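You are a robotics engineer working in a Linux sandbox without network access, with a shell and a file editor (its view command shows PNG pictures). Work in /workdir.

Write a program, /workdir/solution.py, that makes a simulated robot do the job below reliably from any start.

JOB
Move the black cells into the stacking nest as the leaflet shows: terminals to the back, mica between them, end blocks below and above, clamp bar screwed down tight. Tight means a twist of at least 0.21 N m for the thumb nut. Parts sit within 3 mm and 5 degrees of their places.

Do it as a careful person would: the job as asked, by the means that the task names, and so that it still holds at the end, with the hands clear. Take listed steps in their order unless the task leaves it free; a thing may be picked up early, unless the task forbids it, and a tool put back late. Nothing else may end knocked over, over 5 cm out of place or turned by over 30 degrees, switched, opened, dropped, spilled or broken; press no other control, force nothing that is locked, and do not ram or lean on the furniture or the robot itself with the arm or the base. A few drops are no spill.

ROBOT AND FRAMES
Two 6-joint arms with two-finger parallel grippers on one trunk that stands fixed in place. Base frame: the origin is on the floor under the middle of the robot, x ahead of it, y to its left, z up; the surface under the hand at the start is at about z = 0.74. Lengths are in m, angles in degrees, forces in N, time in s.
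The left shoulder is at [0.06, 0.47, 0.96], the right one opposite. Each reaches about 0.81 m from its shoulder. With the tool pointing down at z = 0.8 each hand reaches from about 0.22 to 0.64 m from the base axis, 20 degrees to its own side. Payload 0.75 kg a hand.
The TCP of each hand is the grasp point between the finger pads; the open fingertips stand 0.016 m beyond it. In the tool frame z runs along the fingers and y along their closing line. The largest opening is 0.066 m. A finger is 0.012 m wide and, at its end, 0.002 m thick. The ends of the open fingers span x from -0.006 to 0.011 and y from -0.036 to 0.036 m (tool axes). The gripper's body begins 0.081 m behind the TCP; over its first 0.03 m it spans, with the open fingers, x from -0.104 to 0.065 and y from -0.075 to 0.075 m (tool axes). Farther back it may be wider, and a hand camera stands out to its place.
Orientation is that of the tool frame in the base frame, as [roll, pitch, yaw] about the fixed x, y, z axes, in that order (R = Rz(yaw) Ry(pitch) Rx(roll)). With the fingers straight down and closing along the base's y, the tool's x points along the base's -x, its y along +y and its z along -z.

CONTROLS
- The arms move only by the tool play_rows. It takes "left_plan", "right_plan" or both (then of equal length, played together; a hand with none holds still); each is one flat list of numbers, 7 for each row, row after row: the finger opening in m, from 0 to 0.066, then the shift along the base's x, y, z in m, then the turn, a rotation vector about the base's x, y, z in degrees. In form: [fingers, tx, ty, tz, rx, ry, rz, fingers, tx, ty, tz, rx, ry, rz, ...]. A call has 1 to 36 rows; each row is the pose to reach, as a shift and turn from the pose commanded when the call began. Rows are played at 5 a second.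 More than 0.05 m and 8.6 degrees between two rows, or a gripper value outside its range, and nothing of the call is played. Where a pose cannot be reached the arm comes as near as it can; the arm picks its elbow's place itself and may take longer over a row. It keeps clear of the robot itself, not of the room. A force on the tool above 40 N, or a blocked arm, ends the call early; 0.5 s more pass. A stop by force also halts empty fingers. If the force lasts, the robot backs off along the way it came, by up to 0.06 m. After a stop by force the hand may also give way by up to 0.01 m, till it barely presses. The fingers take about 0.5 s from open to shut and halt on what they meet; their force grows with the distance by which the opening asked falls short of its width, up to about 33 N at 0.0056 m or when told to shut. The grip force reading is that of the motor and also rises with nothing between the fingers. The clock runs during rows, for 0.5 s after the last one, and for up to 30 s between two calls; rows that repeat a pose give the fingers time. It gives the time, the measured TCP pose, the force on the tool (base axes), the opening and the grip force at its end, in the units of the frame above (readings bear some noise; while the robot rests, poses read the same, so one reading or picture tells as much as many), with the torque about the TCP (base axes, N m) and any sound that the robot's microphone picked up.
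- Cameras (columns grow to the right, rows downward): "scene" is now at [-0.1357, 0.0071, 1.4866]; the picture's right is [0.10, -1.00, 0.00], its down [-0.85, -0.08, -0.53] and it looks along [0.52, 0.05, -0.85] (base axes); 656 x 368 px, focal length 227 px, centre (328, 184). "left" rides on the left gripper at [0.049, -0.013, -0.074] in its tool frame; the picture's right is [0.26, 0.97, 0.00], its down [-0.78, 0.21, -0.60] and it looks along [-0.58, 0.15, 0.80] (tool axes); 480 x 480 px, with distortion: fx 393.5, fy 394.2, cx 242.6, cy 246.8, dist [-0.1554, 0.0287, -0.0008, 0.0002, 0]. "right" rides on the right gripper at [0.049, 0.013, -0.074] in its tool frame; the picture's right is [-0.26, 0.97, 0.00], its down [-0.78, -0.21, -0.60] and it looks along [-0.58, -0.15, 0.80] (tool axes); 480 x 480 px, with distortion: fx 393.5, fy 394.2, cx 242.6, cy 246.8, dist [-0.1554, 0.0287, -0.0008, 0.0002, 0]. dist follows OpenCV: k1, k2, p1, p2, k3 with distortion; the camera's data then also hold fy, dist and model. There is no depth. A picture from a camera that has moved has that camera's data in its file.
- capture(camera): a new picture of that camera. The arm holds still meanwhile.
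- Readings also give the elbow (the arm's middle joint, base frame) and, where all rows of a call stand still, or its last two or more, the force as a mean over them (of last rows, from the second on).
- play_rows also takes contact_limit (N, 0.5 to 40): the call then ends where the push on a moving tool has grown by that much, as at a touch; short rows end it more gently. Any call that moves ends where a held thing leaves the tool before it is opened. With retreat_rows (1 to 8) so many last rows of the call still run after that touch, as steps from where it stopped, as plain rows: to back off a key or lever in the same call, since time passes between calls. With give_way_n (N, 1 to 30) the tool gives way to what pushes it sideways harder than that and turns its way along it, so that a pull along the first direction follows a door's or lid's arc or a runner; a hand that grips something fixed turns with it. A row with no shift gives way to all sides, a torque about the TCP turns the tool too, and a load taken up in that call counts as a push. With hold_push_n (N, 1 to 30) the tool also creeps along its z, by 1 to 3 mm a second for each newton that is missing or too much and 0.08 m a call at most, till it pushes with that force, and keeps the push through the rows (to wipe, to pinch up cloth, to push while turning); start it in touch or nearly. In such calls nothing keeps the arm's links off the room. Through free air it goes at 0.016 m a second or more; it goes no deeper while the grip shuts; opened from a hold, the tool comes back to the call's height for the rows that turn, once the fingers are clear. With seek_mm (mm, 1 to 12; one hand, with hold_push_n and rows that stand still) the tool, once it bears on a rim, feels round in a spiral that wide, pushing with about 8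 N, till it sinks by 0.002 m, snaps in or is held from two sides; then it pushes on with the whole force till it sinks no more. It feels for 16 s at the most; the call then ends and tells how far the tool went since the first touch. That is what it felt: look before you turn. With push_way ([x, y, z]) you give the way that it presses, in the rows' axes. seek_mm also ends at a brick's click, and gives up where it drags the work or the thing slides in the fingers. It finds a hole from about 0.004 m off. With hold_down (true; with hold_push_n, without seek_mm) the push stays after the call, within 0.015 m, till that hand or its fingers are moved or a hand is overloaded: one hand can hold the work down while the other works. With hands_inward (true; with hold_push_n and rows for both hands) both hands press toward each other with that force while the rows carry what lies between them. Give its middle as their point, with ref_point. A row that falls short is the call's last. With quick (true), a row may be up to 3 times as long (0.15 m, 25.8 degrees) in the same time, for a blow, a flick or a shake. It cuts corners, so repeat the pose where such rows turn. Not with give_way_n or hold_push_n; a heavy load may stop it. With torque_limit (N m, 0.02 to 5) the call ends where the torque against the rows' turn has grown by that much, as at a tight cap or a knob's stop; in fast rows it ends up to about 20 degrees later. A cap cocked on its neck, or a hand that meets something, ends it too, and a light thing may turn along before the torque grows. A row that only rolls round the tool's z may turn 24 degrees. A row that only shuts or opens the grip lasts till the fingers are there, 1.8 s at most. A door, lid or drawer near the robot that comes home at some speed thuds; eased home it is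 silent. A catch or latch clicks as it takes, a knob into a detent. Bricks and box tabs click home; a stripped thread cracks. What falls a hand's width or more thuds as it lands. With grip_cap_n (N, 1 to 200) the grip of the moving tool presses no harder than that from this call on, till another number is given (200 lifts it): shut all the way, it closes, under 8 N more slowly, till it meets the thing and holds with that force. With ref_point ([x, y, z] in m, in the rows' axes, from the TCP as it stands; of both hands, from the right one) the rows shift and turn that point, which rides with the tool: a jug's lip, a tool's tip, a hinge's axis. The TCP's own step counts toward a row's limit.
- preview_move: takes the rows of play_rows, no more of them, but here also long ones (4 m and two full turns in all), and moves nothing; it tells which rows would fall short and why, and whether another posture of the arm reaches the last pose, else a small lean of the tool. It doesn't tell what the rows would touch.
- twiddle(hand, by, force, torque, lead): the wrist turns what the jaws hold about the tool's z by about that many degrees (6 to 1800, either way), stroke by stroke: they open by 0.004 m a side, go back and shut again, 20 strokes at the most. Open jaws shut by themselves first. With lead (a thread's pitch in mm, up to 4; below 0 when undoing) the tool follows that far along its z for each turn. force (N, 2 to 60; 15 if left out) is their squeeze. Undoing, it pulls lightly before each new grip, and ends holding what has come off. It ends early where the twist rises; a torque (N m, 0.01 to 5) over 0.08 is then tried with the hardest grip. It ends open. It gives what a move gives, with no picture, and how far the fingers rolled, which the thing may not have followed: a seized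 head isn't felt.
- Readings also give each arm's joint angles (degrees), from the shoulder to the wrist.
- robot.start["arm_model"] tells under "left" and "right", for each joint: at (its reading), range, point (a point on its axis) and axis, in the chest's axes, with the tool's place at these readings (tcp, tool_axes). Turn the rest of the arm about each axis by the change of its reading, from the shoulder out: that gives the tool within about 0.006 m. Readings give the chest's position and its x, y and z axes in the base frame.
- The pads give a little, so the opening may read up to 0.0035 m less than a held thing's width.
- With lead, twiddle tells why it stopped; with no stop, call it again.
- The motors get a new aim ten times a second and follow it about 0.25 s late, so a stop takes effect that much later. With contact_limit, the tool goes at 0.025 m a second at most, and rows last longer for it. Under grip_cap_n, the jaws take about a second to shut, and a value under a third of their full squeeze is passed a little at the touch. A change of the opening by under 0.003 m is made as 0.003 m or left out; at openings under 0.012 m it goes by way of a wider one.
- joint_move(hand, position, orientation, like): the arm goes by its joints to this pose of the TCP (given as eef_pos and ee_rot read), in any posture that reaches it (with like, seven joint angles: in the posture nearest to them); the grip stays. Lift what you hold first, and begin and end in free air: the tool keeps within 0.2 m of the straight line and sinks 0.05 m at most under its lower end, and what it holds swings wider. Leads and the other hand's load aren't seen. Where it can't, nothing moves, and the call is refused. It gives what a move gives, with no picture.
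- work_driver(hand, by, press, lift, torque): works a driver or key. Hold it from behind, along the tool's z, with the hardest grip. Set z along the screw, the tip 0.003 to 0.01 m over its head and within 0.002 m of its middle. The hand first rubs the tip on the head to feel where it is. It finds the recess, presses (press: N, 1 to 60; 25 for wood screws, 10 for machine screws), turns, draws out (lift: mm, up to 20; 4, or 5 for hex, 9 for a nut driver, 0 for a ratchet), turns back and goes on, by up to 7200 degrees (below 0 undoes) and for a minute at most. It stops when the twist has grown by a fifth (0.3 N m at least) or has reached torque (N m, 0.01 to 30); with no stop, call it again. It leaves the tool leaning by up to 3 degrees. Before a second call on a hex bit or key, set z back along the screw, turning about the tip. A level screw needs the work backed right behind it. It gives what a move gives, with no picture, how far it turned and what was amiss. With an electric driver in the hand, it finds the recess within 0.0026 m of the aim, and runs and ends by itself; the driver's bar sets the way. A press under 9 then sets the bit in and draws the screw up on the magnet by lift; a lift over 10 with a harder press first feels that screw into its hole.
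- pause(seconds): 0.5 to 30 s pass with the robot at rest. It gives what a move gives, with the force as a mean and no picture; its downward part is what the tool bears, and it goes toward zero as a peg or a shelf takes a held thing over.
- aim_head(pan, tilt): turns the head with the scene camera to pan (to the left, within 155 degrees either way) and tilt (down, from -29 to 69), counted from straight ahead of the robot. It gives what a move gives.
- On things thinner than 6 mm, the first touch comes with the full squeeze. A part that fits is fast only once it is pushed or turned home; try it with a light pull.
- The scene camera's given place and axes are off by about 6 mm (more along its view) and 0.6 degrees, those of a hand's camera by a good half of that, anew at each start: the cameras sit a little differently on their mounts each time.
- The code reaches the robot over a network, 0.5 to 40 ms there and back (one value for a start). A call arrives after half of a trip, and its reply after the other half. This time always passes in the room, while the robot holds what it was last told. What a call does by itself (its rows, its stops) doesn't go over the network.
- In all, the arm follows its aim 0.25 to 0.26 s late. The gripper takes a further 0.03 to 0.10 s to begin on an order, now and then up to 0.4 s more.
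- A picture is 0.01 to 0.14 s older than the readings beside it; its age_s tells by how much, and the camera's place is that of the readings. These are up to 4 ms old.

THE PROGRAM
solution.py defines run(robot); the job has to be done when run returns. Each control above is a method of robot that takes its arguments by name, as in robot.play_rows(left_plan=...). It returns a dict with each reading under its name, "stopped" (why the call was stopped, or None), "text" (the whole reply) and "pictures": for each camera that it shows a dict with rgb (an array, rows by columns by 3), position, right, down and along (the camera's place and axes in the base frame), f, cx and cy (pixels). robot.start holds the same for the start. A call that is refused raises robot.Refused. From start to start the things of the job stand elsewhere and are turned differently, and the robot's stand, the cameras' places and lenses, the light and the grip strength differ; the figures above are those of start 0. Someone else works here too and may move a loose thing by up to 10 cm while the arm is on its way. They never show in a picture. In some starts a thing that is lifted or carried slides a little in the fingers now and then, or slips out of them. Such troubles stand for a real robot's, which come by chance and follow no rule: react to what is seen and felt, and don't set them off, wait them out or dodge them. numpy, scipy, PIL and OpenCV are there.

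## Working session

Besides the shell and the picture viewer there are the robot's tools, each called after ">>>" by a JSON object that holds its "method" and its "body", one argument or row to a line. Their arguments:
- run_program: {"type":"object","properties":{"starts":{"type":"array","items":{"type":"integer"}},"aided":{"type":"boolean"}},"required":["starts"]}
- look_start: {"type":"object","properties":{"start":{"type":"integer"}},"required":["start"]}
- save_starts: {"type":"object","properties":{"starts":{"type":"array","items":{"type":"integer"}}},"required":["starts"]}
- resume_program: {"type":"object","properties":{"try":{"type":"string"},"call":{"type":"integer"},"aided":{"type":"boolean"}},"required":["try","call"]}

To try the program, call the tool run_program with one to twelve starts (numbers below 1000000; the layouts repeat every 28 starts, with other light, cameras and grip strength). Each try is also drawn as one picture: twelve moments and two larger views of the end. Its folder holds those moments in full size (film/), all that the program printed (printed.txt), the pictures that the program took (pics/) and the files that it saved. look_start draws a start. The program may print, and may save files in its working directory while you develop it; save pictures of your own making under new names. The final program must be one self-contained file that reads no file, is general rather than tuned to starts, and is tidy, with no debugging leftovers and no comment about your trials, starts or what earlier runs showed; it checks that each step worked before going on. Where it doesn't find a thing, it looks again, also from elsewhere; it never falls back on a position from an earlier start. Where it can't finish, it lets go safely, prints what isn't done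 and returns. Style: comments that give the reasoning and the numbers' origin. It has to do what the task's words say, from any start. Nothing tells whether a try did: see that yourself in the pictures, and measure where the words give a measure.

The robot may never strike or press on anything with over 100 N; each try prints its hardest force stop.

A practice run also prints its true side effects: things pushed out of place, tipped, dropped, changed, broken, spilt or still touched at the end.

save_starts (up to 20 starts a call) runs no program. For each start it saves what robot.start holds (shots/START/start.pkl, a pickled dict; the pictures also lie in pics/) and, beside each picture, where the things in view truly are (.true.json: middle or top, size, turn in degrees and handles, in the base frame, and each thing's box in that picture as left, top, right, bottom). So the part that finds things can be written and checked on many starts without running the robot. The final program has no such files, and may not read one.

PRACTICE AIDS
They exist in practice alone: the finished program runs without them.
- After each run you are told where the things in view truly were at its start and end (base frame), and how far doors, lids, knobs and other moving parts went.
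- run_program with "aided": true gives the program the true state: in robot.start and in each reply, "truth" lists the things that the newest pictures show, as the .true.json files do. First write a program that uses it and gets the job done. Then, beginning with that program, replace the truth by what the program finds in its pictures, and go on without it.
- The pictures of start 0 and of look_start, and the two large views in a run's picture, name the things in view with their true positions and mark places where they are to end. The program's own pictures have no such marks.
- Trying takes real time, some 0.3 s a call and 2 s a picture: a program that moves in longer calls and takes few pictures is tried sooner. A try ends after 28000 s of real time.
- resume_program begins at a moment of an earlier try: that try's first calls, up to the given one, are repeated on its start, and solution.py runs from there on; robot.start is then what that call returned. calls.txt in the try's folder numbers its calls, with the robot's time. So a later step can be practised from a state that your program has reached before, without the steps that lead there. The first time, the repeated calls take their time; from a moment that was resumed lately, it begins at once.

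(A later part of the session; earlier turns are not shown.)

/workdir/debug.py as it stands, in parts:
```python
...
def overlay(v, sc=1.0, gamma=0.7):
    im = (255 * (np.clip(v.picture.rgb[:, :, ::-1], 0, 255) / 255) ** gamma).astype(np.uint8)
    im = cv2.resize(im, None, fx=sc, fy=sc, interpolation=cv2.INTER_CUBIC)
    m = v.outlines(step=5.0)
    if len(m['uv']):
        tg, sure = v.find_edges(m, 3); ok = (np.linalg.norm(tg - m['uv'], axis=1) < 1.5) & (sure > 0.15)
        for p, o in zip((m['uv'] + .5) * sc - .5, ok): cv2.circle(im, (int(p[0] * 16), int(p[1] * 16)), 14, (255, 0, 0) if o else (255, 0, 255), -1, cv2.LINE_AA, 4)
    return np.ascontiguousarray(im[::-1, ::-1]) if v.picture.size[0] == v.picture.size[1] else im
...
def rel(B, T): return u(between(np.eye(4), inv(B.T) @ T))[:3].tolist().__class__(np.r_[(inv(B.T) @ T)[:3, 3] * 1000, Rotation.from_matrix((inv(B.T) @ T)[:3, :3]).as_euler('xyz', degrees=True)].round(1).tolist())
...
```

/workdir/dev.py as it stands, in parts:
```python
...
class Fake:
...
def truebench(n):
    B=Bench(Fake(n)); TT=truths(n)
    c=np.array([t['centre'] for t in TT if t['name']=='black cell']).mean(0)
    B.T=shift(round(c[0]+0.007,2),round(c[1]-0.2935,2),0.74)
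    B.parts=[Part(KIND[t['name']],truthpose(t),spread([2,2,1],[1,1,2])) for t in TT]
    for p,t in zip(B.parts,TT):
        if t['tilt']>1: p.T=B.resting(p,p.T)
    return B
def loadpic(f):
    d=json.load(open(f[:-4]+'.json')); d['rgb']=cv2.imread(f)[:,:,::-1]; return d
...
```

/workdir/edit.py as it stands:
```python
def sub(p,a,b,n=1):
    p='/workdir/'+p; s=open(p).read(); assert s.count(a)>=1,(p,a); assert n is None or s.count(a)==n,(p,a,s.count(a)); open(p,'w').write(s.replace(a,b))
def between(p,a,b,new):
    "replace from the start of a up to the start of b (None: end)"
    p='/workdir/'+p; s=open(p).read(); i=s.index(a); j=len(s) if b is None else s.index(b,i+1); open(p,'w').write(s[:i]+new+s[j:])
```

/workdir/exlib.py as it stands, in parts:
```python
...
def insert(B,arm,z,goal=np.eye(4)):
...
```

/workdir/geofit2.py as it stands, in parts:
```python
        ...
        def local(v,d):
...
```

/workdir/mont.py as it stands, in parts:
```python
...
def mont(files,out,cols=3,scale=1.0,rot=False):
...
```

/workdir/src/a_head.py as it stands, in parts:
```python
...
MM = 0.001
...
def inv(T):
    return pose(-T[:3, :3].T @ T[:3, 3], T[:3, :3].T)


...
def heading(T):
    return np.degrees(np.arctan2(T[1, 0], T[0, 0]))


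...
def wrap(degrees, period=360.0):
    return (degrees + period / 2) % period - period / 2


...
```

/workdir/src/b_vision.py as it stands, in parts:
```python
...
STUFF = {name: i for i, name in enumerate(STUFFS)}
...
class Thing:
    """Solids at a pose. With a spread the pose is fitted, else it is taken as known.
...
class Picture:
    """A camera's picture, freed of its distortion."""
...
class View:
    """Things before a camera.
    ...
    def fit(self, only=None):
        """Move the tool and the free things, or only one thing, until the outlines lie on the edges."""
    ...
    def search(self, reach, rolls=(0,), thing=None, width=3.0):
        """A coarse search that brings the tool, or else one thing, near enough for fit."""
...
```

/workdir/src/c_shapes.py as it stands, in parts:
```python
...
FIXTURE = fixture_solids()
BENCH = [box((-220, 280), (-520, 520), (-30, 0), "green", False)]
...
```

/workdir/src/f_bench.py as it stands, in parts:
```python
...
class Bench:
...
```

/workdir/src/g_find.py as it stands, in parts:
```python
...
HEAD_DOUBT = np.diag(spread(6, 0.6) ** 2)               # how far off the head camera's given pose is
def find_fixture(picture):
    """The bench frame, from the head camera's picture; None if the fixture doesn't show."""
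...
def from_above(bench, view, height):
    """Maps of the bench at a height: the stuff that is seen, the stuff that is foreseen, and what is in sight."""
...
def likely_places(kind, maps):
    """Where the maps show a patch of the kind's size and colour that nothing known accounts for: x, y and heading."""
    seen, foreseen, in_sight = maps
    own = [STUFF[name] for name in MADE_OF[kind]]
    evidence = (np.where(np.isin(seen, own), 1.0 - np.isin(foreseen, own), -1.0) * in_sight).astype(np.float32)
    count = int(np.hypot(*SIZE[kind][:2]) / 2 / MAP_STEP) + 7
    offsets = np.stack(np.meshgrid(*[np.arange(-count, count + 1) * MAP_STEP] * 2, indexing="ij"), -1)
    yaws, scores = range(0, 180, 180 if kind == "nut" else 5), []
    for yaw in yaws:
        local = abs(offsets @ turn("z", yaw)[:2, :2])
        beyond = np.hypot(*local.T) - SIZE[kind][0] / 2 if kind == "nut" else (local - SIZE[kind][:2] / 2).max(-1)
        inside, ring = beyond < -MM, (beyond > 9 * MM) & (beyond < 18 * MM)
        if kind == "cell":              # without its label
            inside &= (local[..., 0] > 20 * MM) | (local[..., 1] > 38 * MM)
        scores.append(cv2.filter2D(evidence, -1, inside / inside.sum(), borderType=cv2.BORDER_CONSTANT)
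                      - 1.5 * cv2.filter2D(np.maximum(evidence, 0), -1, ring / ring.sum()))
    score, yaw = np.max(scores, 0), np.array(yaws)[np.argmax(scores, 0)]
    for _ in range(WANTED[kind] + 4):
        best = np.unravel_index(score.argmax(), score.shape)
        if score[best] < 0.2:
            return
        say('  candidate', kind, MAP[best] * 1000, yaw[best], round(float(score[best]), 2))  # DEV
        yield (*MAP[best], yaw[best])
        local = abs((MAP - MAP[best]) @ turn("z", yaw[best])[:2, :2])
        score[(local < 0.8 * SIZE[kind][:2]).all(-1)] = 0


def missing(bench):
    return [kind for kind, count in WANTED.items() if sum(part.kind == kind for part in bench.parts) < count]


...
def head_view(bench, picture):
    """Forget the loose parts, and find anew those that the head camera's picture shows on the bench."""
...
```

```bash
cd /workdir; cat debug.py dev.py ex10.py edit.py mont.py; ls runs | tail -30; ls runs/016_start0 runs/016_start0/pics
```

```text
# ---- development aids (not part of the final program) ----
import pickle, time, os
np.set_printoptions(linewidth=200, suppress=True, precision=1)
LOG, SHOTS, RESUME = [], [], None
def STOP(B): return False
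KIND = {'black cell': 'cell', 'mica strip': 'mica', 'end block': 'block', 'clamp bar': 'bar', 'thumb nut': 'nut'}
def truthpose(t):
    T = pose(t['centre']) @ turn('z', t['yaw'] + 90)
    if t['name'] == 'black cell': T = T @ shift(x=-0.002)
    if t['name'] == 'mica strip': T[2, 3] += 0.0005
    return T
def overlay(v, sc=1.0, gamma=0.7):
    im = (255 * (np.clip(v.picture.rgb[:, :, ::-1], 0, 255) / 255) ** gamma).astype(np.uint8)
    im = cv2.resize(im, None, fx=sc, fy=sc, interpolation=cv2.INTER_CUBIC)
    m = v.outlines(step=5.0)
    if len(m['uv']):
        tg, sure = v.find_edges(m, 3); ok = (np.linalg.norm(tg - m['uv'], axis=1) < 1.5) & (sure > 0.15)
        for p, o in zip((m['uv'] + .5) * sc - .5, ok): cv2.circle(im, (int(p[0] * 16), int(p[1] * 16)), 14, (255, 0, 0) if o else (255, 0, 255), -1, cv2.LINE_AA, 4)
    return np.ascontiguousarray(im[::-1, ::-1]) if v.picture.size[0] == v.picture.size[1] else im
def u(step): return step / spread(1, 1)
def rel(B, T): return u(between(np.eye(4), inv(B.T) @ T))[:3].tolist().__class__(np.r_[(inv(B.T) @ T)[:3, 3] * 1000, Rotation.from_matrix((inv(B.T) @ T)[:3, :3]).as_euler('xyz', degrees=True)].round(1).tolist())
def describe(T, tool):
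    G = inv(T) @ tool; a = Rotation.from_matrix(G[:3, :3] @ np.array([[0, 1, 0], [1, 0, 0], [0, 0, -1.]])).as_euler('xyz', degrees=True); tip = apply(G, TIP) * 1000
    return f'lean{-a[0]:.1f} tilt{a[1]:.1f} yaw{a[2]:.1f} x{tip[0]:.1f} al{tip[1]:.1f} d{tip[2]:.1f}'
def force(arm): return f"F{arm.reply[arm.name + '_contact_force']} T{arm.reply[arm.name + '_torque']} {arm.reply['stopped'] or ''}"
def say(*a): print('   ', *a, flush=True)
def debug_view(bench, arm, view, f):
    n = len(SHOTS); SHOTS.append(dict(arm=arm and arm.name, tool=view.tool, expected=view.expected, mount=view.mount, doubt=view.doubt, calls=getattr(bench.robot, 'calls', 0),
                                      things=[(t.T, t.expected, t.sd, t.rides, t.seen, t.matched) for t in view.things]))
    fx = view.things[-1]
    print(f"  look{n} c{getattr(bench.robot, 'calls', 0)} {arm.name if arm else 'scene'} fix {fx.matched}/{fx.seen} d={u(between(view.expected, view.tool))}", *([f"| {f.matched}/{f.seen} d={u(between(f.expected, f.T))}"] if f else []))
    if os.getcwd() == '/workdir': return
    im = overlay(view); cv2.putText(im, str(n), (5, 25), 0, 0.8, (0, 0, 255), 2)
    cv2.imwrite(f'v{n:03d}.jpg', im, [cv2.IMWRITE_JPEG_QUALITY, 85])
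def dump():
    pickle.dump((LOG, SHOTS, BEFORE), open('log.pkl', 'wb'))
class Counting:
    def __init__(s, robot): s.robot, s.calls, s.start, s.Refused = robot, 0, robot.start, robot.Refused; s.truth = []
    def __getattr__(s, name):
        if name.startswith('__'): raise AttributeError(name)
        def call(**kw):
            s.calls += 1; r = getattr(s.robot, name)(**kw); s.last = r
            if name == 'capture' and 'truth' in r:
                TT = r['truth']; TT = TT['things'] if isinstance(TT, dict) else TT
                s.truth = [t for t in s.truth if t['centre'] not in [o['centre'] for o in TT]] + TT
            if 'sound' in r or 'heard' in r: print('  SOUND', r.get('sound'), r.get('heard'))
            return r
        return call
def state(B):
    strip = lambda o: {k: v for k, v in vars(o).items() if k not in ('robot', 'reply', 'held')}
    return pickle.dumps(dict(T=B.T, back=(B.backdrop.T, B.backdrop.half), calls=B.robot.calls, arms=[strip(a) for a in B.arms], held=[B.parts.index(a.held) if a.held else None for a in B.arms], parts=[vars(p) for p in B.parts]))
BEFORE = []
def debug_before(B, arm, focus, unsure, calibrate): BEFORE.append((len(SHOTS), state(B), B.arms.index(arm), focus and B.parts.index(focus), unsure, calibrate))
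def checkpoint(B, tag):
    c = B.robot.calls
    open(f'ck{c}.pkl', 'wb').write(state(B)); dump()
    print(f'CHECKPOINT {tag} call {c} t={B.arms[0].reply.get("t")},{B.arms[1].reply.get("t")} cpu={time.process_time():.0f}', flush=True)
def restore(robot, path):
    d = pickle.loads(open(path, 'rb').read() if isinstance(path, str) else path); B = Bench.__new__(Bench); B.robot = robot; B.T = d['T']; B.backdrop = Boxes(*d['back']); robot.calls = d['calls']; robot.last = robot.start
    B.parts, B.arms = [], []
    for v in d['parts']: p = Part.__new__(Part); vars(p).update(v); B.parts.append(p)
    for v, h in zip(d['arms'], d['held']):
        a = Arm.__new__(Arm); vars(a).update(v); a.robot = robot; a.held = None if h is None else B.parts[h]; B.arms.append(a)
        if a.name + '_eef_pos' in robot.start: a.note(robot.start)
    return B
def setup(robot):
    B = Bench(robot); TT = robot.start['truth']; TT = TT['things'] if isinstance(TT, dict) else TT
    c = np.array([t['centre'] for t in TT if t['name'] == 'black cell']).mean(0)
    B.T = shift(round(c[0] + 0.007, 2), round(c[1] - 0.2935, 2), 0.74)
    B.parts = [Part(KIND[t['name']], truthpose(t), ROUGHLY) for t in TT]
    for p, t in zip(B.parts, TT):
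        if t['tilt'] > 1: p.T = B.resting(p, p.T)
    return B
import pickle,json,sys,time,glob
for _f in sorted(glob.glob('/workdir/src/[a-z]_*.py'))+['/workdir/debug.py']: exec(compile(open(_f).read(),_f,'exec'))
from mont import mont
def toolpose(r,h): return pose(r[h+'_eef_pos'],Rotation.from_euler('xyz',r[h+'_ee_rot'],degrees=True).as_matrix())
class Fake:
    def __init__(s,n): s.start=pickle.load(open(f'/workdir/shots/{n}/start.pkl','rb'))
def truths(n):
    TT={}
    for c in('scene','left','right'):
        for t in json.load(open(f'/workdir/shots/{n}/pics/000_{c}.true.json'))['things']: TT[tuple(t['centre'])]=t
    return list(TT.values())
def truebench(n):
    B=Bench(Fake(n)); TT=truths(n)
    c=np.array([t['centre'] for t in TT if t['name']=='black cell']).mean(0)
    B.T=shift(round(c[0]+0.007,2),round(c[1]-0.2935,2),0.74)
    B.parts=[Part(KIND[t['name']],truthpose(t),spread([2,2,1],[1,1,2])) for t in TT]
    for p,t in zip(B.parts,TT):
        if t['tilt']>1: p.T=B.resting(p,p.T)
    return B
def loadpic(f):
    d=json.load(open(f[:-4]+'.json')); d['rgb']=cv2.imread(f)[:,:,::-1]; return d
class Replay:
    calls=0; start={}
    def __init__(s,f): s.f=f
    def capture(s,camera): return {'pictures':{camera:loadpic(s.f)}}
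def relook(run,n):
    run=glob.glob(f'/workdir/runs/{run:03d}_*')[0]; before=pickle.load(open(run+'/log.pkl','rb'))[2]
    k=[b[0] for b in before].index(n); _,st,a,f,unsure,cal=before[k]
    pics=[p for p in sorted(glob.glob(run+'/pics/*.png'),key=lambda p:int(os.path.basename(p).split('_')[0])) if 'scene' not in p and '/000_' not in p]
    B=restore(Replay(pics[k]),st); return B,B.look(B.arms[a],None if f is None else B.parts[f],unsure,cal)
def STOP(B):
    TT = B.robot.truth
    c = np.array([t['centre'] for t in TT if t['name'] == 'black cell']).mean(0)
    T0 = shift(round(c[0] + 0.007, 2), round(c[1] - 0.2935, 2), 0.74)
    print('bench', u(between(T0, B.T)), 'shoulders', [a.error[6:9] * 1000 for a in B.arms])
    for p in B.parts:
        T = T0 @ inv(B.T) @ p.T
        t = min([t for t in TT if KIND.get(t['name']) == p.kind], key=lambda t: np.linalg.norm(t['centre'] - T[:3, 3])); O = truthpose(t)
        d = (T[:3, 3] - O[:3, 3]) * 1000; dy = wrap(heading(T) - heading(O), 360 if p.kind == 'cell' else 180) * (p.kind != 'nut'); dt = np.degrees(np.arccos(T[2, 2])) - t['tilt']
        if abs(d).max() > 4 or abs(dy) > 3 or abs(dt) > 4: print('  OFF', p.kind, rel(B, p.T), d, round(dy), round(dt))
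    return True
say = lambda *a: None
def sub(p,a,b,n=1):
    p='/workdir/'+p; s=open(p).read(); assert s.count(a)>=1,(p,a); assert n is None or s.count(a)==n,(p,a,s.count(a)); open(p,'w').write(s.replace(a,b))
def between(p,a,b,new):
    "replace from the start of a up to the start of b (None: end)"
    p='/workdir/'+p; s=open(p).read(); i=s.index(a); j=len(s) if b is None else s.index(b,i+1); open(p,'w').write(s[:i]+new+s[j:])
import sys,cv2,numpy as np,os
def mont(files,out,cols=3,scale=1.0,rot=False):
    ims=[]
    for f in files:
        im=cv2.imread(f) if isinstance(f,str) else f.copy()
        if rot: im=np.ascontiguousarray(im[::-1,::-1])
        if scale!=1: im=cv2.resize(im,None,fx=scale,fy=scale,interpolation=cv2.INTER_CUBIC if scale>1 else cv2.INTER_AREA)
        if isinstance(f,str): cv2.putText(im,os.path.basename(f)[:-4],(5,20),0,0.6,(0,0,255),2)
        ims.append(im)
    H=max(i.shape[0] for i in ims);W=max(i.shape[1] for i in ims)
    ims=[cv2.copyMakeBorder(i,0,H-i.shape[0],0,W-i.shape[1],0) for i in ims]
    while len(ims)%cols: ims.append(np.zeros_like(ims[0]))
    cv2.imwrite(out,np.vstack([np.hstack(ims[i:i+cols]) for i in range(0,len(ims),cols)]))
if __name__=='__main__':
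    out,cols,scale,rot=sys.argv[1],int(sys.argv[2]),float(sys.argv[3]),int(sys.argv[4])
    mont(sys.argv[5:],out,cols,scale,rot)
002_start1
004_start0
005_start13
006_start0
007_start13
008_start16
009_start16
010_start15
011_start15
012_start12
012_start3
013_start0
013_start26
014_start0
015_start0
016_start0
016_start10
016_start12
016_start15
016_start17
016_start20
016_start22
016_start26
016_start27
016_start3
016_start6
016_start7
runs/016_start0:
calls.txt
ck17.pkl
film
film.png
log.pkl
pics
printed.txt
solution.py
v000.jpg
v001.jpg
v002.jpg
v003.jpg
v004.jpg
v005.jpg

runs/016_start0/pics:
000_left.json
000_left.png
000_right.json
000_right.png
000_scene.json
000_scene.png
008_scene.json
008_scene.png
011_right.json
011_right.png
015_left.json
015_left.png
017_left.json
017_left.png
020_left.json
020_left.png
022_left.json
022_left.png
```

```bash
cd /workdir; ls shots | tr '\n' ' '; cat > sv3.py <<'EOF'
from dev import *
import dev
verbose = '-v' in sys.argv
if not verbose: dev.say = lambda *a: None
args=[a for a in sys.argv[1:] if a!='-v']
for n in args or [0,3,6,7,10,12,15,17,20,22,26,27]:
    n=int(n)
    f=sorted(glob.glob(f'runs/016_start{n}/pics/*_scene.png'))[1]
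    pic=Picture(loadpic(f)); B=Bench(Fake(n)); TB=truebench(n)
    t=time.time()
    B.T=find_fixture(pic); view=head_view(B,pic)
    print('start',n,'missing',missing(B),round(time.time()-t,1))
    for p in B.parts:
        T=TB.T@inv(B.T)@p.T
        c=[o for o in TB.parts if o.kind==p.kind]
        O=min(c,key=lambda o:np.linalg.norm(o.T[:3,3]-T[:3,3])).T if c else np.eye(4)
        d=(T[:3,3]-O[:3,3])*1000; dy=wrap(heading(T)-heading(O),360 if p.kind=='cell' else 180)*(p.kind!='nut'); dt=np.degrees(np.arccos(T[2,2])-np.arccos(O[2,2]))
        if abs(d).max()>7 or abs(dy)>4 or abs(dt)>5: print('   OFF',p.kind,rel(B,p.T),d,round(dy),round(dt))
    cv2.imwrite(f'tmp/h{n}.png',overlay(view,2.0))
EOF
python3 sv3.py; python3 sv3.py -v 0
```

```text
0 1 10 11 12 13 14 15 16 17 18 19 2 20 21 22 23 24 25 26 27 3 4 5 6 7 8 9 start 0 missing ['cell'] 11.1
   OFF cell [71.9, 377.1, 23.5, 0.0, -0.1, -179.9] [-11.1  -2.9   0.5] 0 0
   OFF cell [-16.9, 205.6, 23.5, 0.0, -0.0, -179.4] [-9.9 -1.4  0.5] 1 0
   OFF mica [-154.2, -379.1, 11.7, -0.2, 0.2, 4.9] [-7.2  1.9  0.2] 0 0
   OFF mica [21.2, -391.1, 11.7, 0.1, 0.2, 3.2] [-7.8  1.9  0.2] 1 0
   OFF mica [12.7, -212.0, 11.6, 0.2, -0.4, 177.6] [-7.3 -0.   0.1] -1 0
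   OFF block [115.3, -217.5, 16.1, 0.2, 0.0, -1.6] [-8.7  0.5  0.1] 0 0
   OFF nut [-15.0, 317.7, 25.1, 0.0, -0.0, 0.0] [160.  117.7  16.1] 0 0
start 3 missing [] 11.9
   OFF cell [74.1, 378.6, 23.4, -0.2, -0.2, 179.9] [-8.9 -1.4  0.4] 0 0
   OFF block [-170.6, -206.5, 14.5, 0.0, -17.3, -0.1] [-8.6 -0.5 -1.5] -1 17
   OFF nut [92.6, 53.4, 9.3, -0.0, -0.0, -0.0] [-8.4  0.4  0.3] 0 0
start 6 missing [] 11.7
   OFF cell [73.8, 377.5, 23.5, -0.0, -0.1, 179.9] [-9.2 -2.5  0.5] 0 0
   OFF mica [-75.2, -384.6, 11.6, -0.2, 0.4, 1.2] [-7.2  1.4  0.1] -1 0
   OFF block [-160.0, -212.8, 15.8, -1.3, -16.7, 4.0] [-9.   1.2 -0.2] -1 17
   OFF nut [41.9, 416.0, 39.5, 0.0, -0.0, 0.0] [201.9 346.   30.5] 0 0
start 7 missing [] 11.1
   OFF cell [74.1, 383.4, 23.6, -0.3, -0.2, 179.3] [-8.9  3.4  0.6] -1 0
   OFF block [-145.0, -217.7, 16.0, 0.1, -0.0, 176.3] [-7.  -0.7  0. ] -2 0
   OFF block [140.1, -181.2, 14.1, 6.2, -0.1, 1.9] [-9.9  0.8  0.5] 1 0
start 10 missing [] 11.3
   OFF cell [72.2, 380.4, 23.5, 0.0, -0.1, -179.6] [-10.8   0.4   0.5] 0 0
   OFF cell [-14.0, 207.6, 23.3, 0.0, 0.0, -179.8] [-7.   0.6  0.3] 0 0
   OFF cell [76.0, 208.0, 23.2, -0.2, 0.0, -3.3] [-7.   1.   0.2] -3 0
   OFF block [121.3, -206.6, 16.1, 0.2, -0.0, 176.0] [-7.7  1.4  0.1] -1 0
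   OFF nut [116.2, -78.5, 9.3, 0.0, 0.0, 0.0] [-11.8   1.5   0.3] 0 0
start 12 missing [] 11.6
   OFF block [144.8, -241.6, 16.4, 1.5, -17.6, 175.4] [-7.2 -0.6  3. ] -5 2
start 15 missing ['cell'] 11.7
   OFF cell [73.9, 376.9, 23.6, -0.0, -0.1, -179.8] [-9.1 -3.1  0.6] 0 0
   OFF block [177.3, -199.2, 12.4, 0.3, 12.5, 13.2] [-8.7  1.8  6.4] 2 13
   OFF nut [74.2, 148.6, 25.1, 0.0, -0.0, 0.0] [-35.8 176.6  16.1] 0 0
start 17 missing ['cell'] 11.7
   OFF cell [-14.7, 206.4, 23.4, -0.1, -0.0, 179.7] [-7.7 -0.6  0.4] 0 0
   OFF nut [84.9, 434.8, 25.1, -0.0, 0.0, -0.0] [259.9 256.8  16.1] 0 0
start 20 missing [] 12.0
start 22 missing ['cell'] 11.7
   OFF mica [-154.1, -418.0, 9.6, -6.0, 0.0, -1.3] [-8.1 -3.   0.1] 1 -1
   OFF mica [-71.1, -384.8, 11.7, 0.1, 0.2, 3.0] [-7.1 -2.8  0.2] 0 0
   OFF block [150.4, -224.2, 16.2, 4.1, -9.4, 153.7] [-5.6 -4.2  3.9] 2 5
   OFF block [-152.2, -202.7, 16.1, -0.2, -0.0, 173.1] [-8.2  0.3  0.1] 0 0
   OFF nut [-185.3, 80.6, 9.0, -0.0, 0.0, -0.0] [-7.3  2.6  0. ] 0 0
   OFF nut [81.6, 433.1, 25.0, -0.0, 0.0, -0.0] [259.6 355.1  16. ] 0 0
start 26 missing ['cell'] 11.2
   OFF cell [-112.1, 376.4, 24.6, 0.8, -11.3, -4.6] [-15.1  -3.6   1.6] -5 11
   OFF cell [-16.6, 204.6, 23.4, -0.1, -0.0, -180.0] [-9.6 -2.4  0.4] 0 0
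   OFF mica [-174.0, -387.1, 10.1, -1.1, -15.0, 3.1] [-6.   1.9 -1.4] 0 15
   OFF nut [-15.8, 317.1, 25.1, 0.0, -0.0, 0.0] [159.2 241.1  16.1] 0 0
   OFF nut [78.0, 316.5, 25.0, 0.0, -0.0, -0.0] [-41.  293.5  16. ] 0 0
start 27 missing ['mica'] 11.3
      candidate cell [-100.  210.] 0 0.48
        fit 63 72 [-102.4, 207.2, 23.1, -0.0, 0.3, 0.2]
      candidate cell [ 80. 207.] 175 0.39
        fit 35 48 [77.7, 206.0, 23.3, -0.3, 0.2, -3.0]
      candidate cell [ 26. 144.] 90 0.35
        fit 8 46 [16.3, 141.3, 34.9, -4.9, 0.3, 90.1]
      candidate cell [-100.  384.] 175 0.32
        fit 64 79 [-101.6, 379.3, 23.1, -0.6, 0.3, -1.8]
      candidate cell [ 74. 381.] 0 0.31
        fit 39 48 [72.6, 377.8, 23.4, 0.0, -0.2, 179.7]
      candidate cell [-16. 207.] 0 0.27
        fit 49 57 [-15.9, 205.9, 23.4, 0.0, 0.0, -179.4]
      candidate mica [ -64. -207.] 0 0.91
        fit 46 46 [-60.9, -209.0, 11.8, 0.1, -0.1, -1.5]
      candidate mica [-157. -378.] 5 0.86
        fit 42 42 [-154.0, -379.1, 11.7, -0.2, 0.2, 4.9]
      candidate mica [  20. -390.] 5 0.78
        fit 37 37 [21.5, -391.1, 11.7, 0.1, 0.2, 3.2]
      candidate mica [ -64. -384.] 5 0.77
        fit 40 40 [-61.4, -383.6, 11.7, 0.3, 0.2, 1.8]
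      candidate mica [  14. -213.] 0 0.75
        fit 44 44 [13.6, -212.0, 11.5, 0.2, 0.4, -0.8]
      candidate block [ 116. -216.] 0 0.82
        fit 37 37 [115.7, -217.4, 16.1, 0.3, 0.0, -1.8]
      candidate block [-154. -204.] 175 0.82
        fit 42 43 [-151.4, -205.2, 16.1, 0.0, -0.2, 176.0]
      candidate bar [-124.   -3.] 0 0.86
        fit 58 64 [-112.9, 0.4, 6.2, 0.1, -0.0, -0.5]
      candidate nut [-184.  198.] 0 0.97
        fit 14 15 [-179.8, 201.0, 9.0, -0.0, -0.0, -0.0]
      candidate nut [-10. 321.] 0 0.88
        fit 8 11 [-15.6, 317.6, 25.1, 0.0, -0.0, 0.0]
      candidate cell [-100.  210.] 0 0.47
        fit 62 72 [-102.8, 206.9, 23.1, -0.0, 0.2, 0.2]
      candidate cell [ 77. 207.] 175 0.41
        fit 34 47 [76.2, 205.7, 23.4, -0.3, 0.1, -3.3]
      candidate cell [ 26. 144.] 90 0.34
        fit 8 46 [16.3, 141.0, 34.9, -4.9, 0.3, 90.2]
      candidate cell [-100.  381.] 0 0.33
        fit 67 79 [-102.1, 378.1, 23.2, -0.3, 0.4, 0.2]
      candidate cell [ 71. 381.] 0 0.29
        fit 42 52 [71.9, 377.1, 23.5, 0.0, -0.1, -179.9]
      candidate cell [-19. 207.] 0 0.27
        fit 49 57 [-16.9, 205.6, 23.5, 0.0, -0.0, -179.4]
      candidate mica [ -64. -207.] 0 0.93
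        fit 45 46 [-61.2, -209.0, 11.7, 0.0, -0.1, -1.4]
      candidate mica [-157. -378.] 5 0.87
        fit 42 42 [-154.2, -379.1, 11.7, -0.2, 0.2, 4.9]
      candidate mica [ -64. -384.] 5 0.77
        fit 40 40 [-61.6, -383.5, 11.7, 0.3, 0.2, 1.7]
      candidate mica [  20. -390.] 5 0.77
        fit 37 37 [21.2, -391.1, 11.7, 0.1, 0.2, 3.2]
      candidate mica [  11. -213.] 175 0.76
        fit 45 45 [12.7, -212.0, 11.6, 0.2, -0.4, 177.6]
      candidate block [ 116. -216.] 0 0.82
        fit 36 36 [115.3, -217.5, 16.1, 0.2, 0.0, -1.6]
      candidate block [-154. -204.] 175 0.82
        fit 42 43 [-151.5, -205.1, 16.1, 0.0, -0.2, 175.9]
      candidate bar [-124.   -3.] 0 0.87
        fit 60 64 [-113.2, 0.2, 6.2, 0.1, -0.0, -0.4]
      candidate nut [-184.  198.] 0 0.97
        fit 15 16 [-180.1, 200.5, 9.0, -0.0, -0.0, 0.0]
      candidate nut [-10. 321.] 0 0.88
        fit 10 14 [-15.0, 317.7, 25.1, 0.0, -0.0, 0.0]
start 0 missing ['cell'] 10.9
   OFF cell [71.9, 377.1, 23.5, 0.0, -0.1, -179.9] [-11.1  -2.9   0.5] 0 0
   OFF cell [-16.9, 205.6, 23.5, 0.0, -0.0, -179.4] [-9.9 -1.4  0.5] 1 0
   OFF mica [-154.2, -379.1, 11.7, -0.2, 0.2, 4.9] [-7.2  1.9  0.2] 0 0
   OFF mica [21.2, -391.1, 11.7, 0.1, 0.2, 3.2] [-7.8  1.9  0.2] 1 0
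   OFF mica [12.7, -212.0, 11.6, 0.2, -0.4, 177.6] [-7.3 -0.   0.1] -1 0
   OFF block [115.3, -217.5, 16.1, 0.2, 0.0, -1.6] [-8.7  0.5  0.1] 0 0
   OFF nut [-15.0, 317.7, 25.1, 0.0, -0.0, 0.0] [160.  117.7  16.1] 0 0
```

View /workdir/tmp/h0.png

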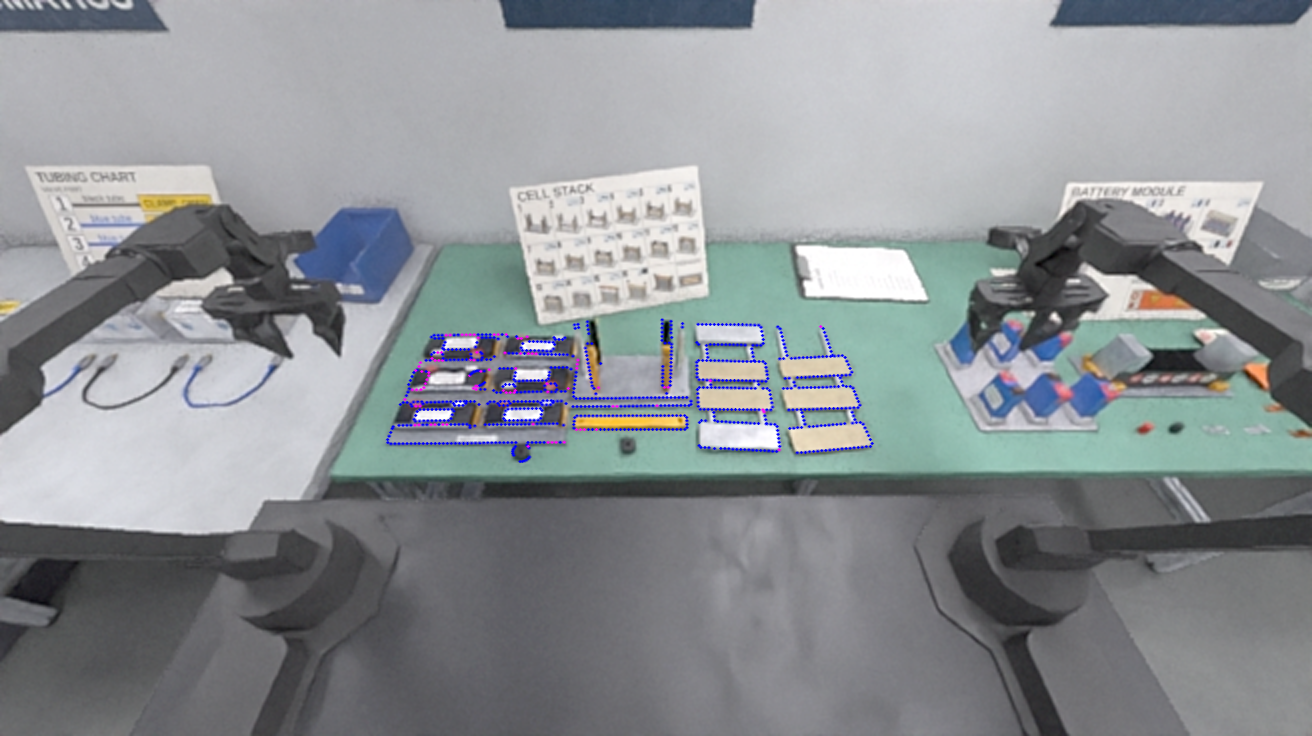

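```bash
cd /workdir; cat > sv4.py <<'EOF'
from dev import *
import dev
dev.say = lambda *a: None
pal=np.array([(0,0,0),(120,180,110),(0,140,255),(140,190,220),(30,30,30),(60,60,60),(120,120,120),(220,220,220),(255,255,255),(0,0,255)],np.uint8)
ims=[]
for n in [0,15,17,22,26,27]:
    f=sorted(glob.glob(f'runs/016_start{n}/pics/*_scene.png'))[1]
    pic=Picture(loadpic(f)); B=Bench(Fake(n))
    B.T=find_fixture(pic); view=View(pic,[Thing(BENCH+FIXTURE,B.T)],pic.T,np.eye(4),HEAD_DOUBT); view.search(16); view.fit()
    seen,fore,ins=from_above(B,view,0.022)
    im=pal[seen*ins][::-1,::-1]; ims.append(cv2.resize(im[40:],None,fx=1.7,fy=1.7,interpolation=cv2.INTER_NEAREST))
mont(ims,'tmp/m.png',2)
EOF
python3 sv4.py
```

```text
(no output)
```

View /workdir/tmp/m.png

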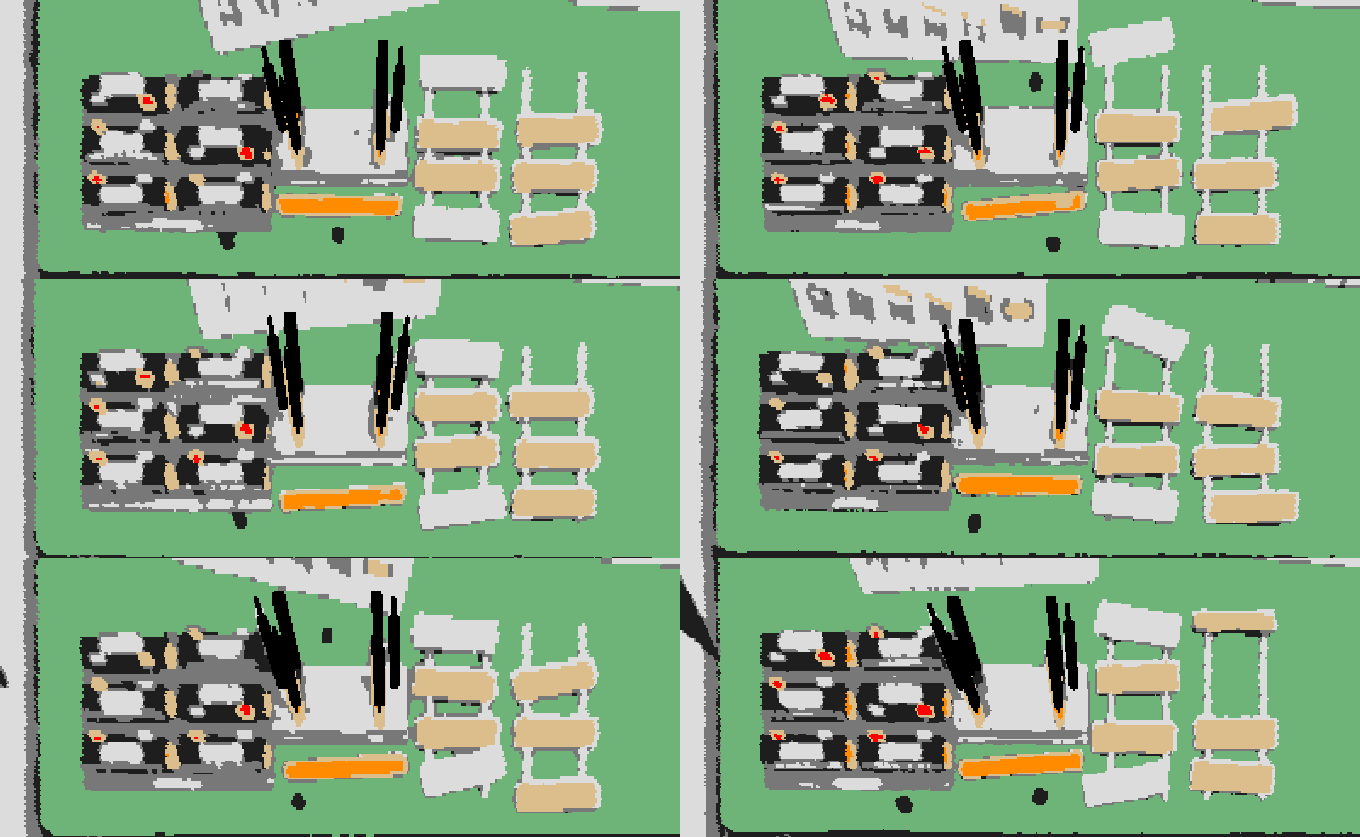

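```bash
cd /workdir; cat > /tmp/e.py <<'EOF'
import sys; sys.path.insert(0,'/workdir')
from edit import *
between('src/g_find.py','''        if kind == "cell":              # without its label''','''    score, yaw = np.max(scores, 0)''','''        label = 1.0
        if kind == "cell":              # two black ends with the bright label between them
            inside &= local[..., 1] > 42 * MM
            label = mean(seen == STUFF["metal"], (local < (12 * MM, 28 * MM)).all(-1))
        scores.append(mean(evidence, inside) - 1.5 * mean(evidence > 0, ring) + label - 1)
''')
sub('src/g_find.py','''    seen, foreseen, in_sight = maps
    own =''','''    def mean(image, patch):
        return cv2.filter2D(image.astype(np.float32), -1, patch / patch.sum(), borderType=cv2.BORDER_CONSTANT)

    seen, foreseen, in_sight = maps
    own =''')
sub('src/g_find.py','''evidence = (np.where(np.isin(seen, own), 1.0 - np.isin(foreseen, own), -1.0) * in_sight).astype(np.float32)''','''evidence = np.where(np.isin(seen, own), 1.0 - np.isin(foreseen, own), -1.0) * in_sight''')
sub('src/g_find.py','''        if score[best] < 0.2:''','''        if score[best] < (0.0 if kind == "cell" else 0.2):''')
EOF
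python3 /tmp/e.py; python3 sv3.py -v 0 15 17 22 26 | grep -v -e mica -e block -e bar | grep -A1 -e 'candidate cell' -e 'candidate nut' -e start -e OFF | grep -v '^--' | tail -120 | cut -c1-90 | paste - - | head -80
```

```text
        fit 52 58 [77.6, 376.5, 22.8, 0.2, 0.3, 177.5]	      candidate nut [-190.  -60.] 0 0.86
        fit 20 20 [-182.9, -59.1, 9.1, -0.0, 0.0, -0.0]	      candidate nut [ 92. -30.] 0 0.74
        fit 17 17 [103.7, -28.6, 9.2, -0.0, 0.0, -0.0]	start 15 missing [] 11.6
      candidate cell [-100.  207.] 0 0.74	        fit 62 72 [-102.4, 205.9, 23.2, 0.2, 0.1, -0.5]
      candidate cell [-97. 381.] 0 0.71	        fit 63 79 [-101.8, 378.8, 23.1, 0.2, 0.1, -0.2]
      candidate cell [ 86. 210.] 0 0.6	        fit 47 62 [80.6, 207.4, 23.2, 0.0, 0.2, 0.1]
      candidate cell [ -7. 384.] 175 0.47	        fit 60 76 [-12.3, 380.0, 23.1, -0.1, -0.2, -3.1]
      candidate cell [ -7. 207.] 0 0.32	        fit 50 57 [-13.2, 206.4, 23.1, -0.1, 0.1, 179.4]
      candidate cell [ 98. 381.] 175 0.15	        fit 48 52 [83.7, 379.6, 22.7, 0.1, 0.1, 176.6]
      candidate nut [-184.  174.] 0 0.77	        fit 16 16 [-179.1, 176.5, 9.0, -0.0, 0.0, -0.0]
      candidate cell [-100.  207.] 0 0.73	        fit 62 72 [-102.5, 205.7, 23.2, 0.2, 0.1, -0.5]
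      candidate cell [-97. 381.] 0 0.71	        fit 57 73 [-101.9, 378.0, 23.1, 0.1, 0.1, -0.3]
      candidate cell [ 86. 210.] 0 0.6	        fit 47 62 [80.4, 207.4, 23.2, 0.0, 0.2, 0.0]
      candidate cell [ -7. 384.] 175 0.45	        fit 59 75 [-12.1, 379.4, 23.1, -0.1, -0.3, -3.0]
      candidate cell [ -1. 207.] 170 0.35	        fit 50 54 [-11.5, 205.7, 22.9, 0.5, 0.2, 174.6]
      candidate cell [ 95. 381.] 175 0.1	        fit 44 48 [81.9, 378.5, 22.8, 0.2, 0.1, 176.7]
      candidate nut [-184.  174.] 0 0.74	        fit 16 16 [-179.1, 176.3, 9.0, -0.0, 0.0, -0.0]
start 17 missing ['nut'] 11.5	   OFF cell [-11.5, 205.7, 22.9, 0.5, 0.2, 174.6] [-4.5 -1.3 -0.1] -5 1
      candidate cell [-100.  213.] 0 0.75	        fit 68 77 [-101.6, 209.7, 23.2, 0.2, 0.2, -0.5]
      candidate cell [-97. 384.] 0 0.71	        fit 65 79 [-99.6, 382.2, 23.2, 0.0, 0.5, -0.5]
      candidate cell [ 86. 210.] 0 0.64	        fit 48 66 [80.7, 207.6, 23.1, -0.1, 0.1, 0.1]
      candidate cell [ -7. 384.] 0 0.45	        fit 62 76 [-8.8, 381.4, 23.3, -0.1, 0.2, -0.5]
      candidate cell [ 95. 384.] 175 0.26	        fit 38 48 [82.6, 380.6, 22.8, 0.1, 0.1, 176.2]
      candidate cell [  2. 210.] 175 0.25	        fit 55 58 [-9.0, 208.0, 22.8, 0.2, -0.0, 178.2]
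      candidate nut [-190.   78.] 0 0.88	        fit 19 19 [-185.1, 80.8, 9.0, -0.0, 0.0, -0.0]
      candidate nut [-247.  525.] 0 0.49	        fit 0 0 [-243.0, 531.2, 9.0, 0.0, -0.0, -0.0]
      candidate nut [ 47. 372.] 0 0.34	        fit 0 1 [46.1, 371.4, 18.0, 0.0, -0.0, 0.0]
      candidate nut [-250.  462.] 0 0.31	        fit 7 8 [-244.8, 469.1, 9.1, 0.0, -0.0, 0.0]
      candidate cell [-100.  213.] 0 0.77	        fit 68 77 [-101.9, 209.4, 23.2, 0.2, 0.2, -0.5]
      candidate cell [-100.  384.] 0 0.69	        fit 65 79 [-100.1, 381.7, 23.3, -0.0, 0.5, -0.4]
      candidate cell [ 86. 210.] 0 0.64	        fit 44 55 [80.5, 207.5, 23.1, 0.0, 0.1, -0.3]
      candidate cell [ -7. 384.] 0 0.42	        fit 62 75 [-9.3, 381.0, 23.3, -0.1, 0.2, -0.4]
      candidate cell [ 92. 384.] 0 0.27	        fit 42 53 [80.8, 380.5, 22.8, -0.1, -0.1, 179.4]
      candidate cell [ -1. 210.] 0 0.26	        fit 56 62 [-10.5, 208.0, 22.9, -0.1, -0.1, -179.9]
      candidate nut [-190.   78.] 0 0.88	        fit 19 19 [-185.3, 80.6, 9.0, -0.0, 0.0, 0.0]
      candidate nut [-247.  525.] 0 0.49	        fit 0 0 [-243.0, 531.3, 9.0, 0.0, -0.0, -0.0]
      candidate nut [ 44. 369.] 0 0.27	        fit 0 0 [43.1, 368.4, 18.0, 0.0, -0.0, -0.0]
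      candidate nut [-250.  465.] 0 0.21	        fit 7 8 [-245.9, 470.7, 9.0, -0.0, -0.0, -0.0]
start 22 missing [] 11.1	   OFF nut [-185.3, 80.6, 9.0, -0.0, 0.0, 0.0] [-7.3  2.6  0. ] 0 0
   OFF nut [-245.9, 470.7, 9.0, -0.0, -0.0, -0.0] [-67.9 392.7   0. ] 0 0	      candidate cell [ 80. 210.] 0 0.71
        fit 24 25 [77.0, 206.6, 23.3, -0.1, 0.2, 0.7]	      candidate cell [-103.  381.] 175 0.67
        fit 49 59 [-111.6, 377.0, 25.1, -1.1, 14.0, 175.3]	      candidate cell [-100.  207.] 0 0.62
        fit 56 70 [-103.2, 205.1, 23.2, 0.1, 0.1, -0.4]	      candidate cell [-16. 381.] 0 0.32
        fit 37 57 [-21.6, 377.5, 23.2, -0.1, 0.1, 178.6]	      candidate cell [ -1. 210.] 175 0.25
        fit 45 51 [-11.1, 205.3, 22.8, 0.2, 0.0, 177.3]	      candidate cell [ 86. 384.] 5 0.02
        fit 40 48 [76.1, 379.2, 22.9, -0.3, 0.0, -176.5]	      candidate nut [-193.   72.] 0 0.71
        fit 20 20 [-183.2, 75.1, 9.2, -0.0, 0.0, -0.0]	      candidate nut [ 47. 129.] 0 0.7
        fit 0 2 [39.2, 126.5, 18.0, 0.0, -0.0, 0.0]	      candidate nut [101.  21.] 0 0.48
        fit 5 5 [111.4, 22.7, 9.1, -0.0, 0.0, -0.0]	      candidate cell [-100.  207.] 0 0.64
        fit 56 70 [-103.8, 204.8, 23.1, 0.1, 0.2, -0.3]	      candidate cell [ 80. 207.] 0 0.63
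        fit 23 24 [76.6, 205.1, 23.3, -0.1, 0.1, 1.0]	      candidate cell [-103.  381.] 175 0.6
        fit 46 55 [-112.3, 376.3, 24.6, -0.8, 11.3, 175.3]	      candidate cell [ -1. 210.] 175 0.28
        fit 45 51 [-11.7, 205.0, 22.8, 0.2, 0.1, 177.2]	      candidate cell [-19. 381.] 0 0.25
        fit 37 66 [-23.8, 376.8, 23.2, -0.4, -0.0, 1.7]	      candidate cell [ 89. 381.] 175 0.07
        fit 39 44 [78.1, 376.8, 22.9, 0.2, 0.1, 176.7]	      candidate nut [-193.   72.] 0 0.71
        fit 20 20 [-183.6, 75.0, 9.2, -0.0, 0.0, -0.0]	      candidate nut [ 47. 129.] 0 0.67
        fit 0 2 [39.2, 126.5, 18.0, 0.0, -0.0, 0.0]	      candidate nut [98. 21.] 0 0.51
        fit 5 5 [108.4, 22.7, 9.1, -0.0, 0.0, -0.0]	start 26 missing [] 11.3
   OFF cell [-112.3, 376.3, 24.6, 0.8, -11.3, -4.7] [-15.3  -3.7   1.6] -5 11	   OFF cell [-23.8, 376.8, 23.2, -0.4, -0.0, 1.7] [-16.8  -3.2   0.2] 2 0
   OFF nut [-183.6, 75.0, 9.2, -0.0, 0.0, -0.0] [-8.6 -1.   0.2] 0 0	   OFF nut [108.4, 22.7, 9.1, -0.0, 0.0, -0.0] [-10.6  -0.3   0.1] 0 0
```

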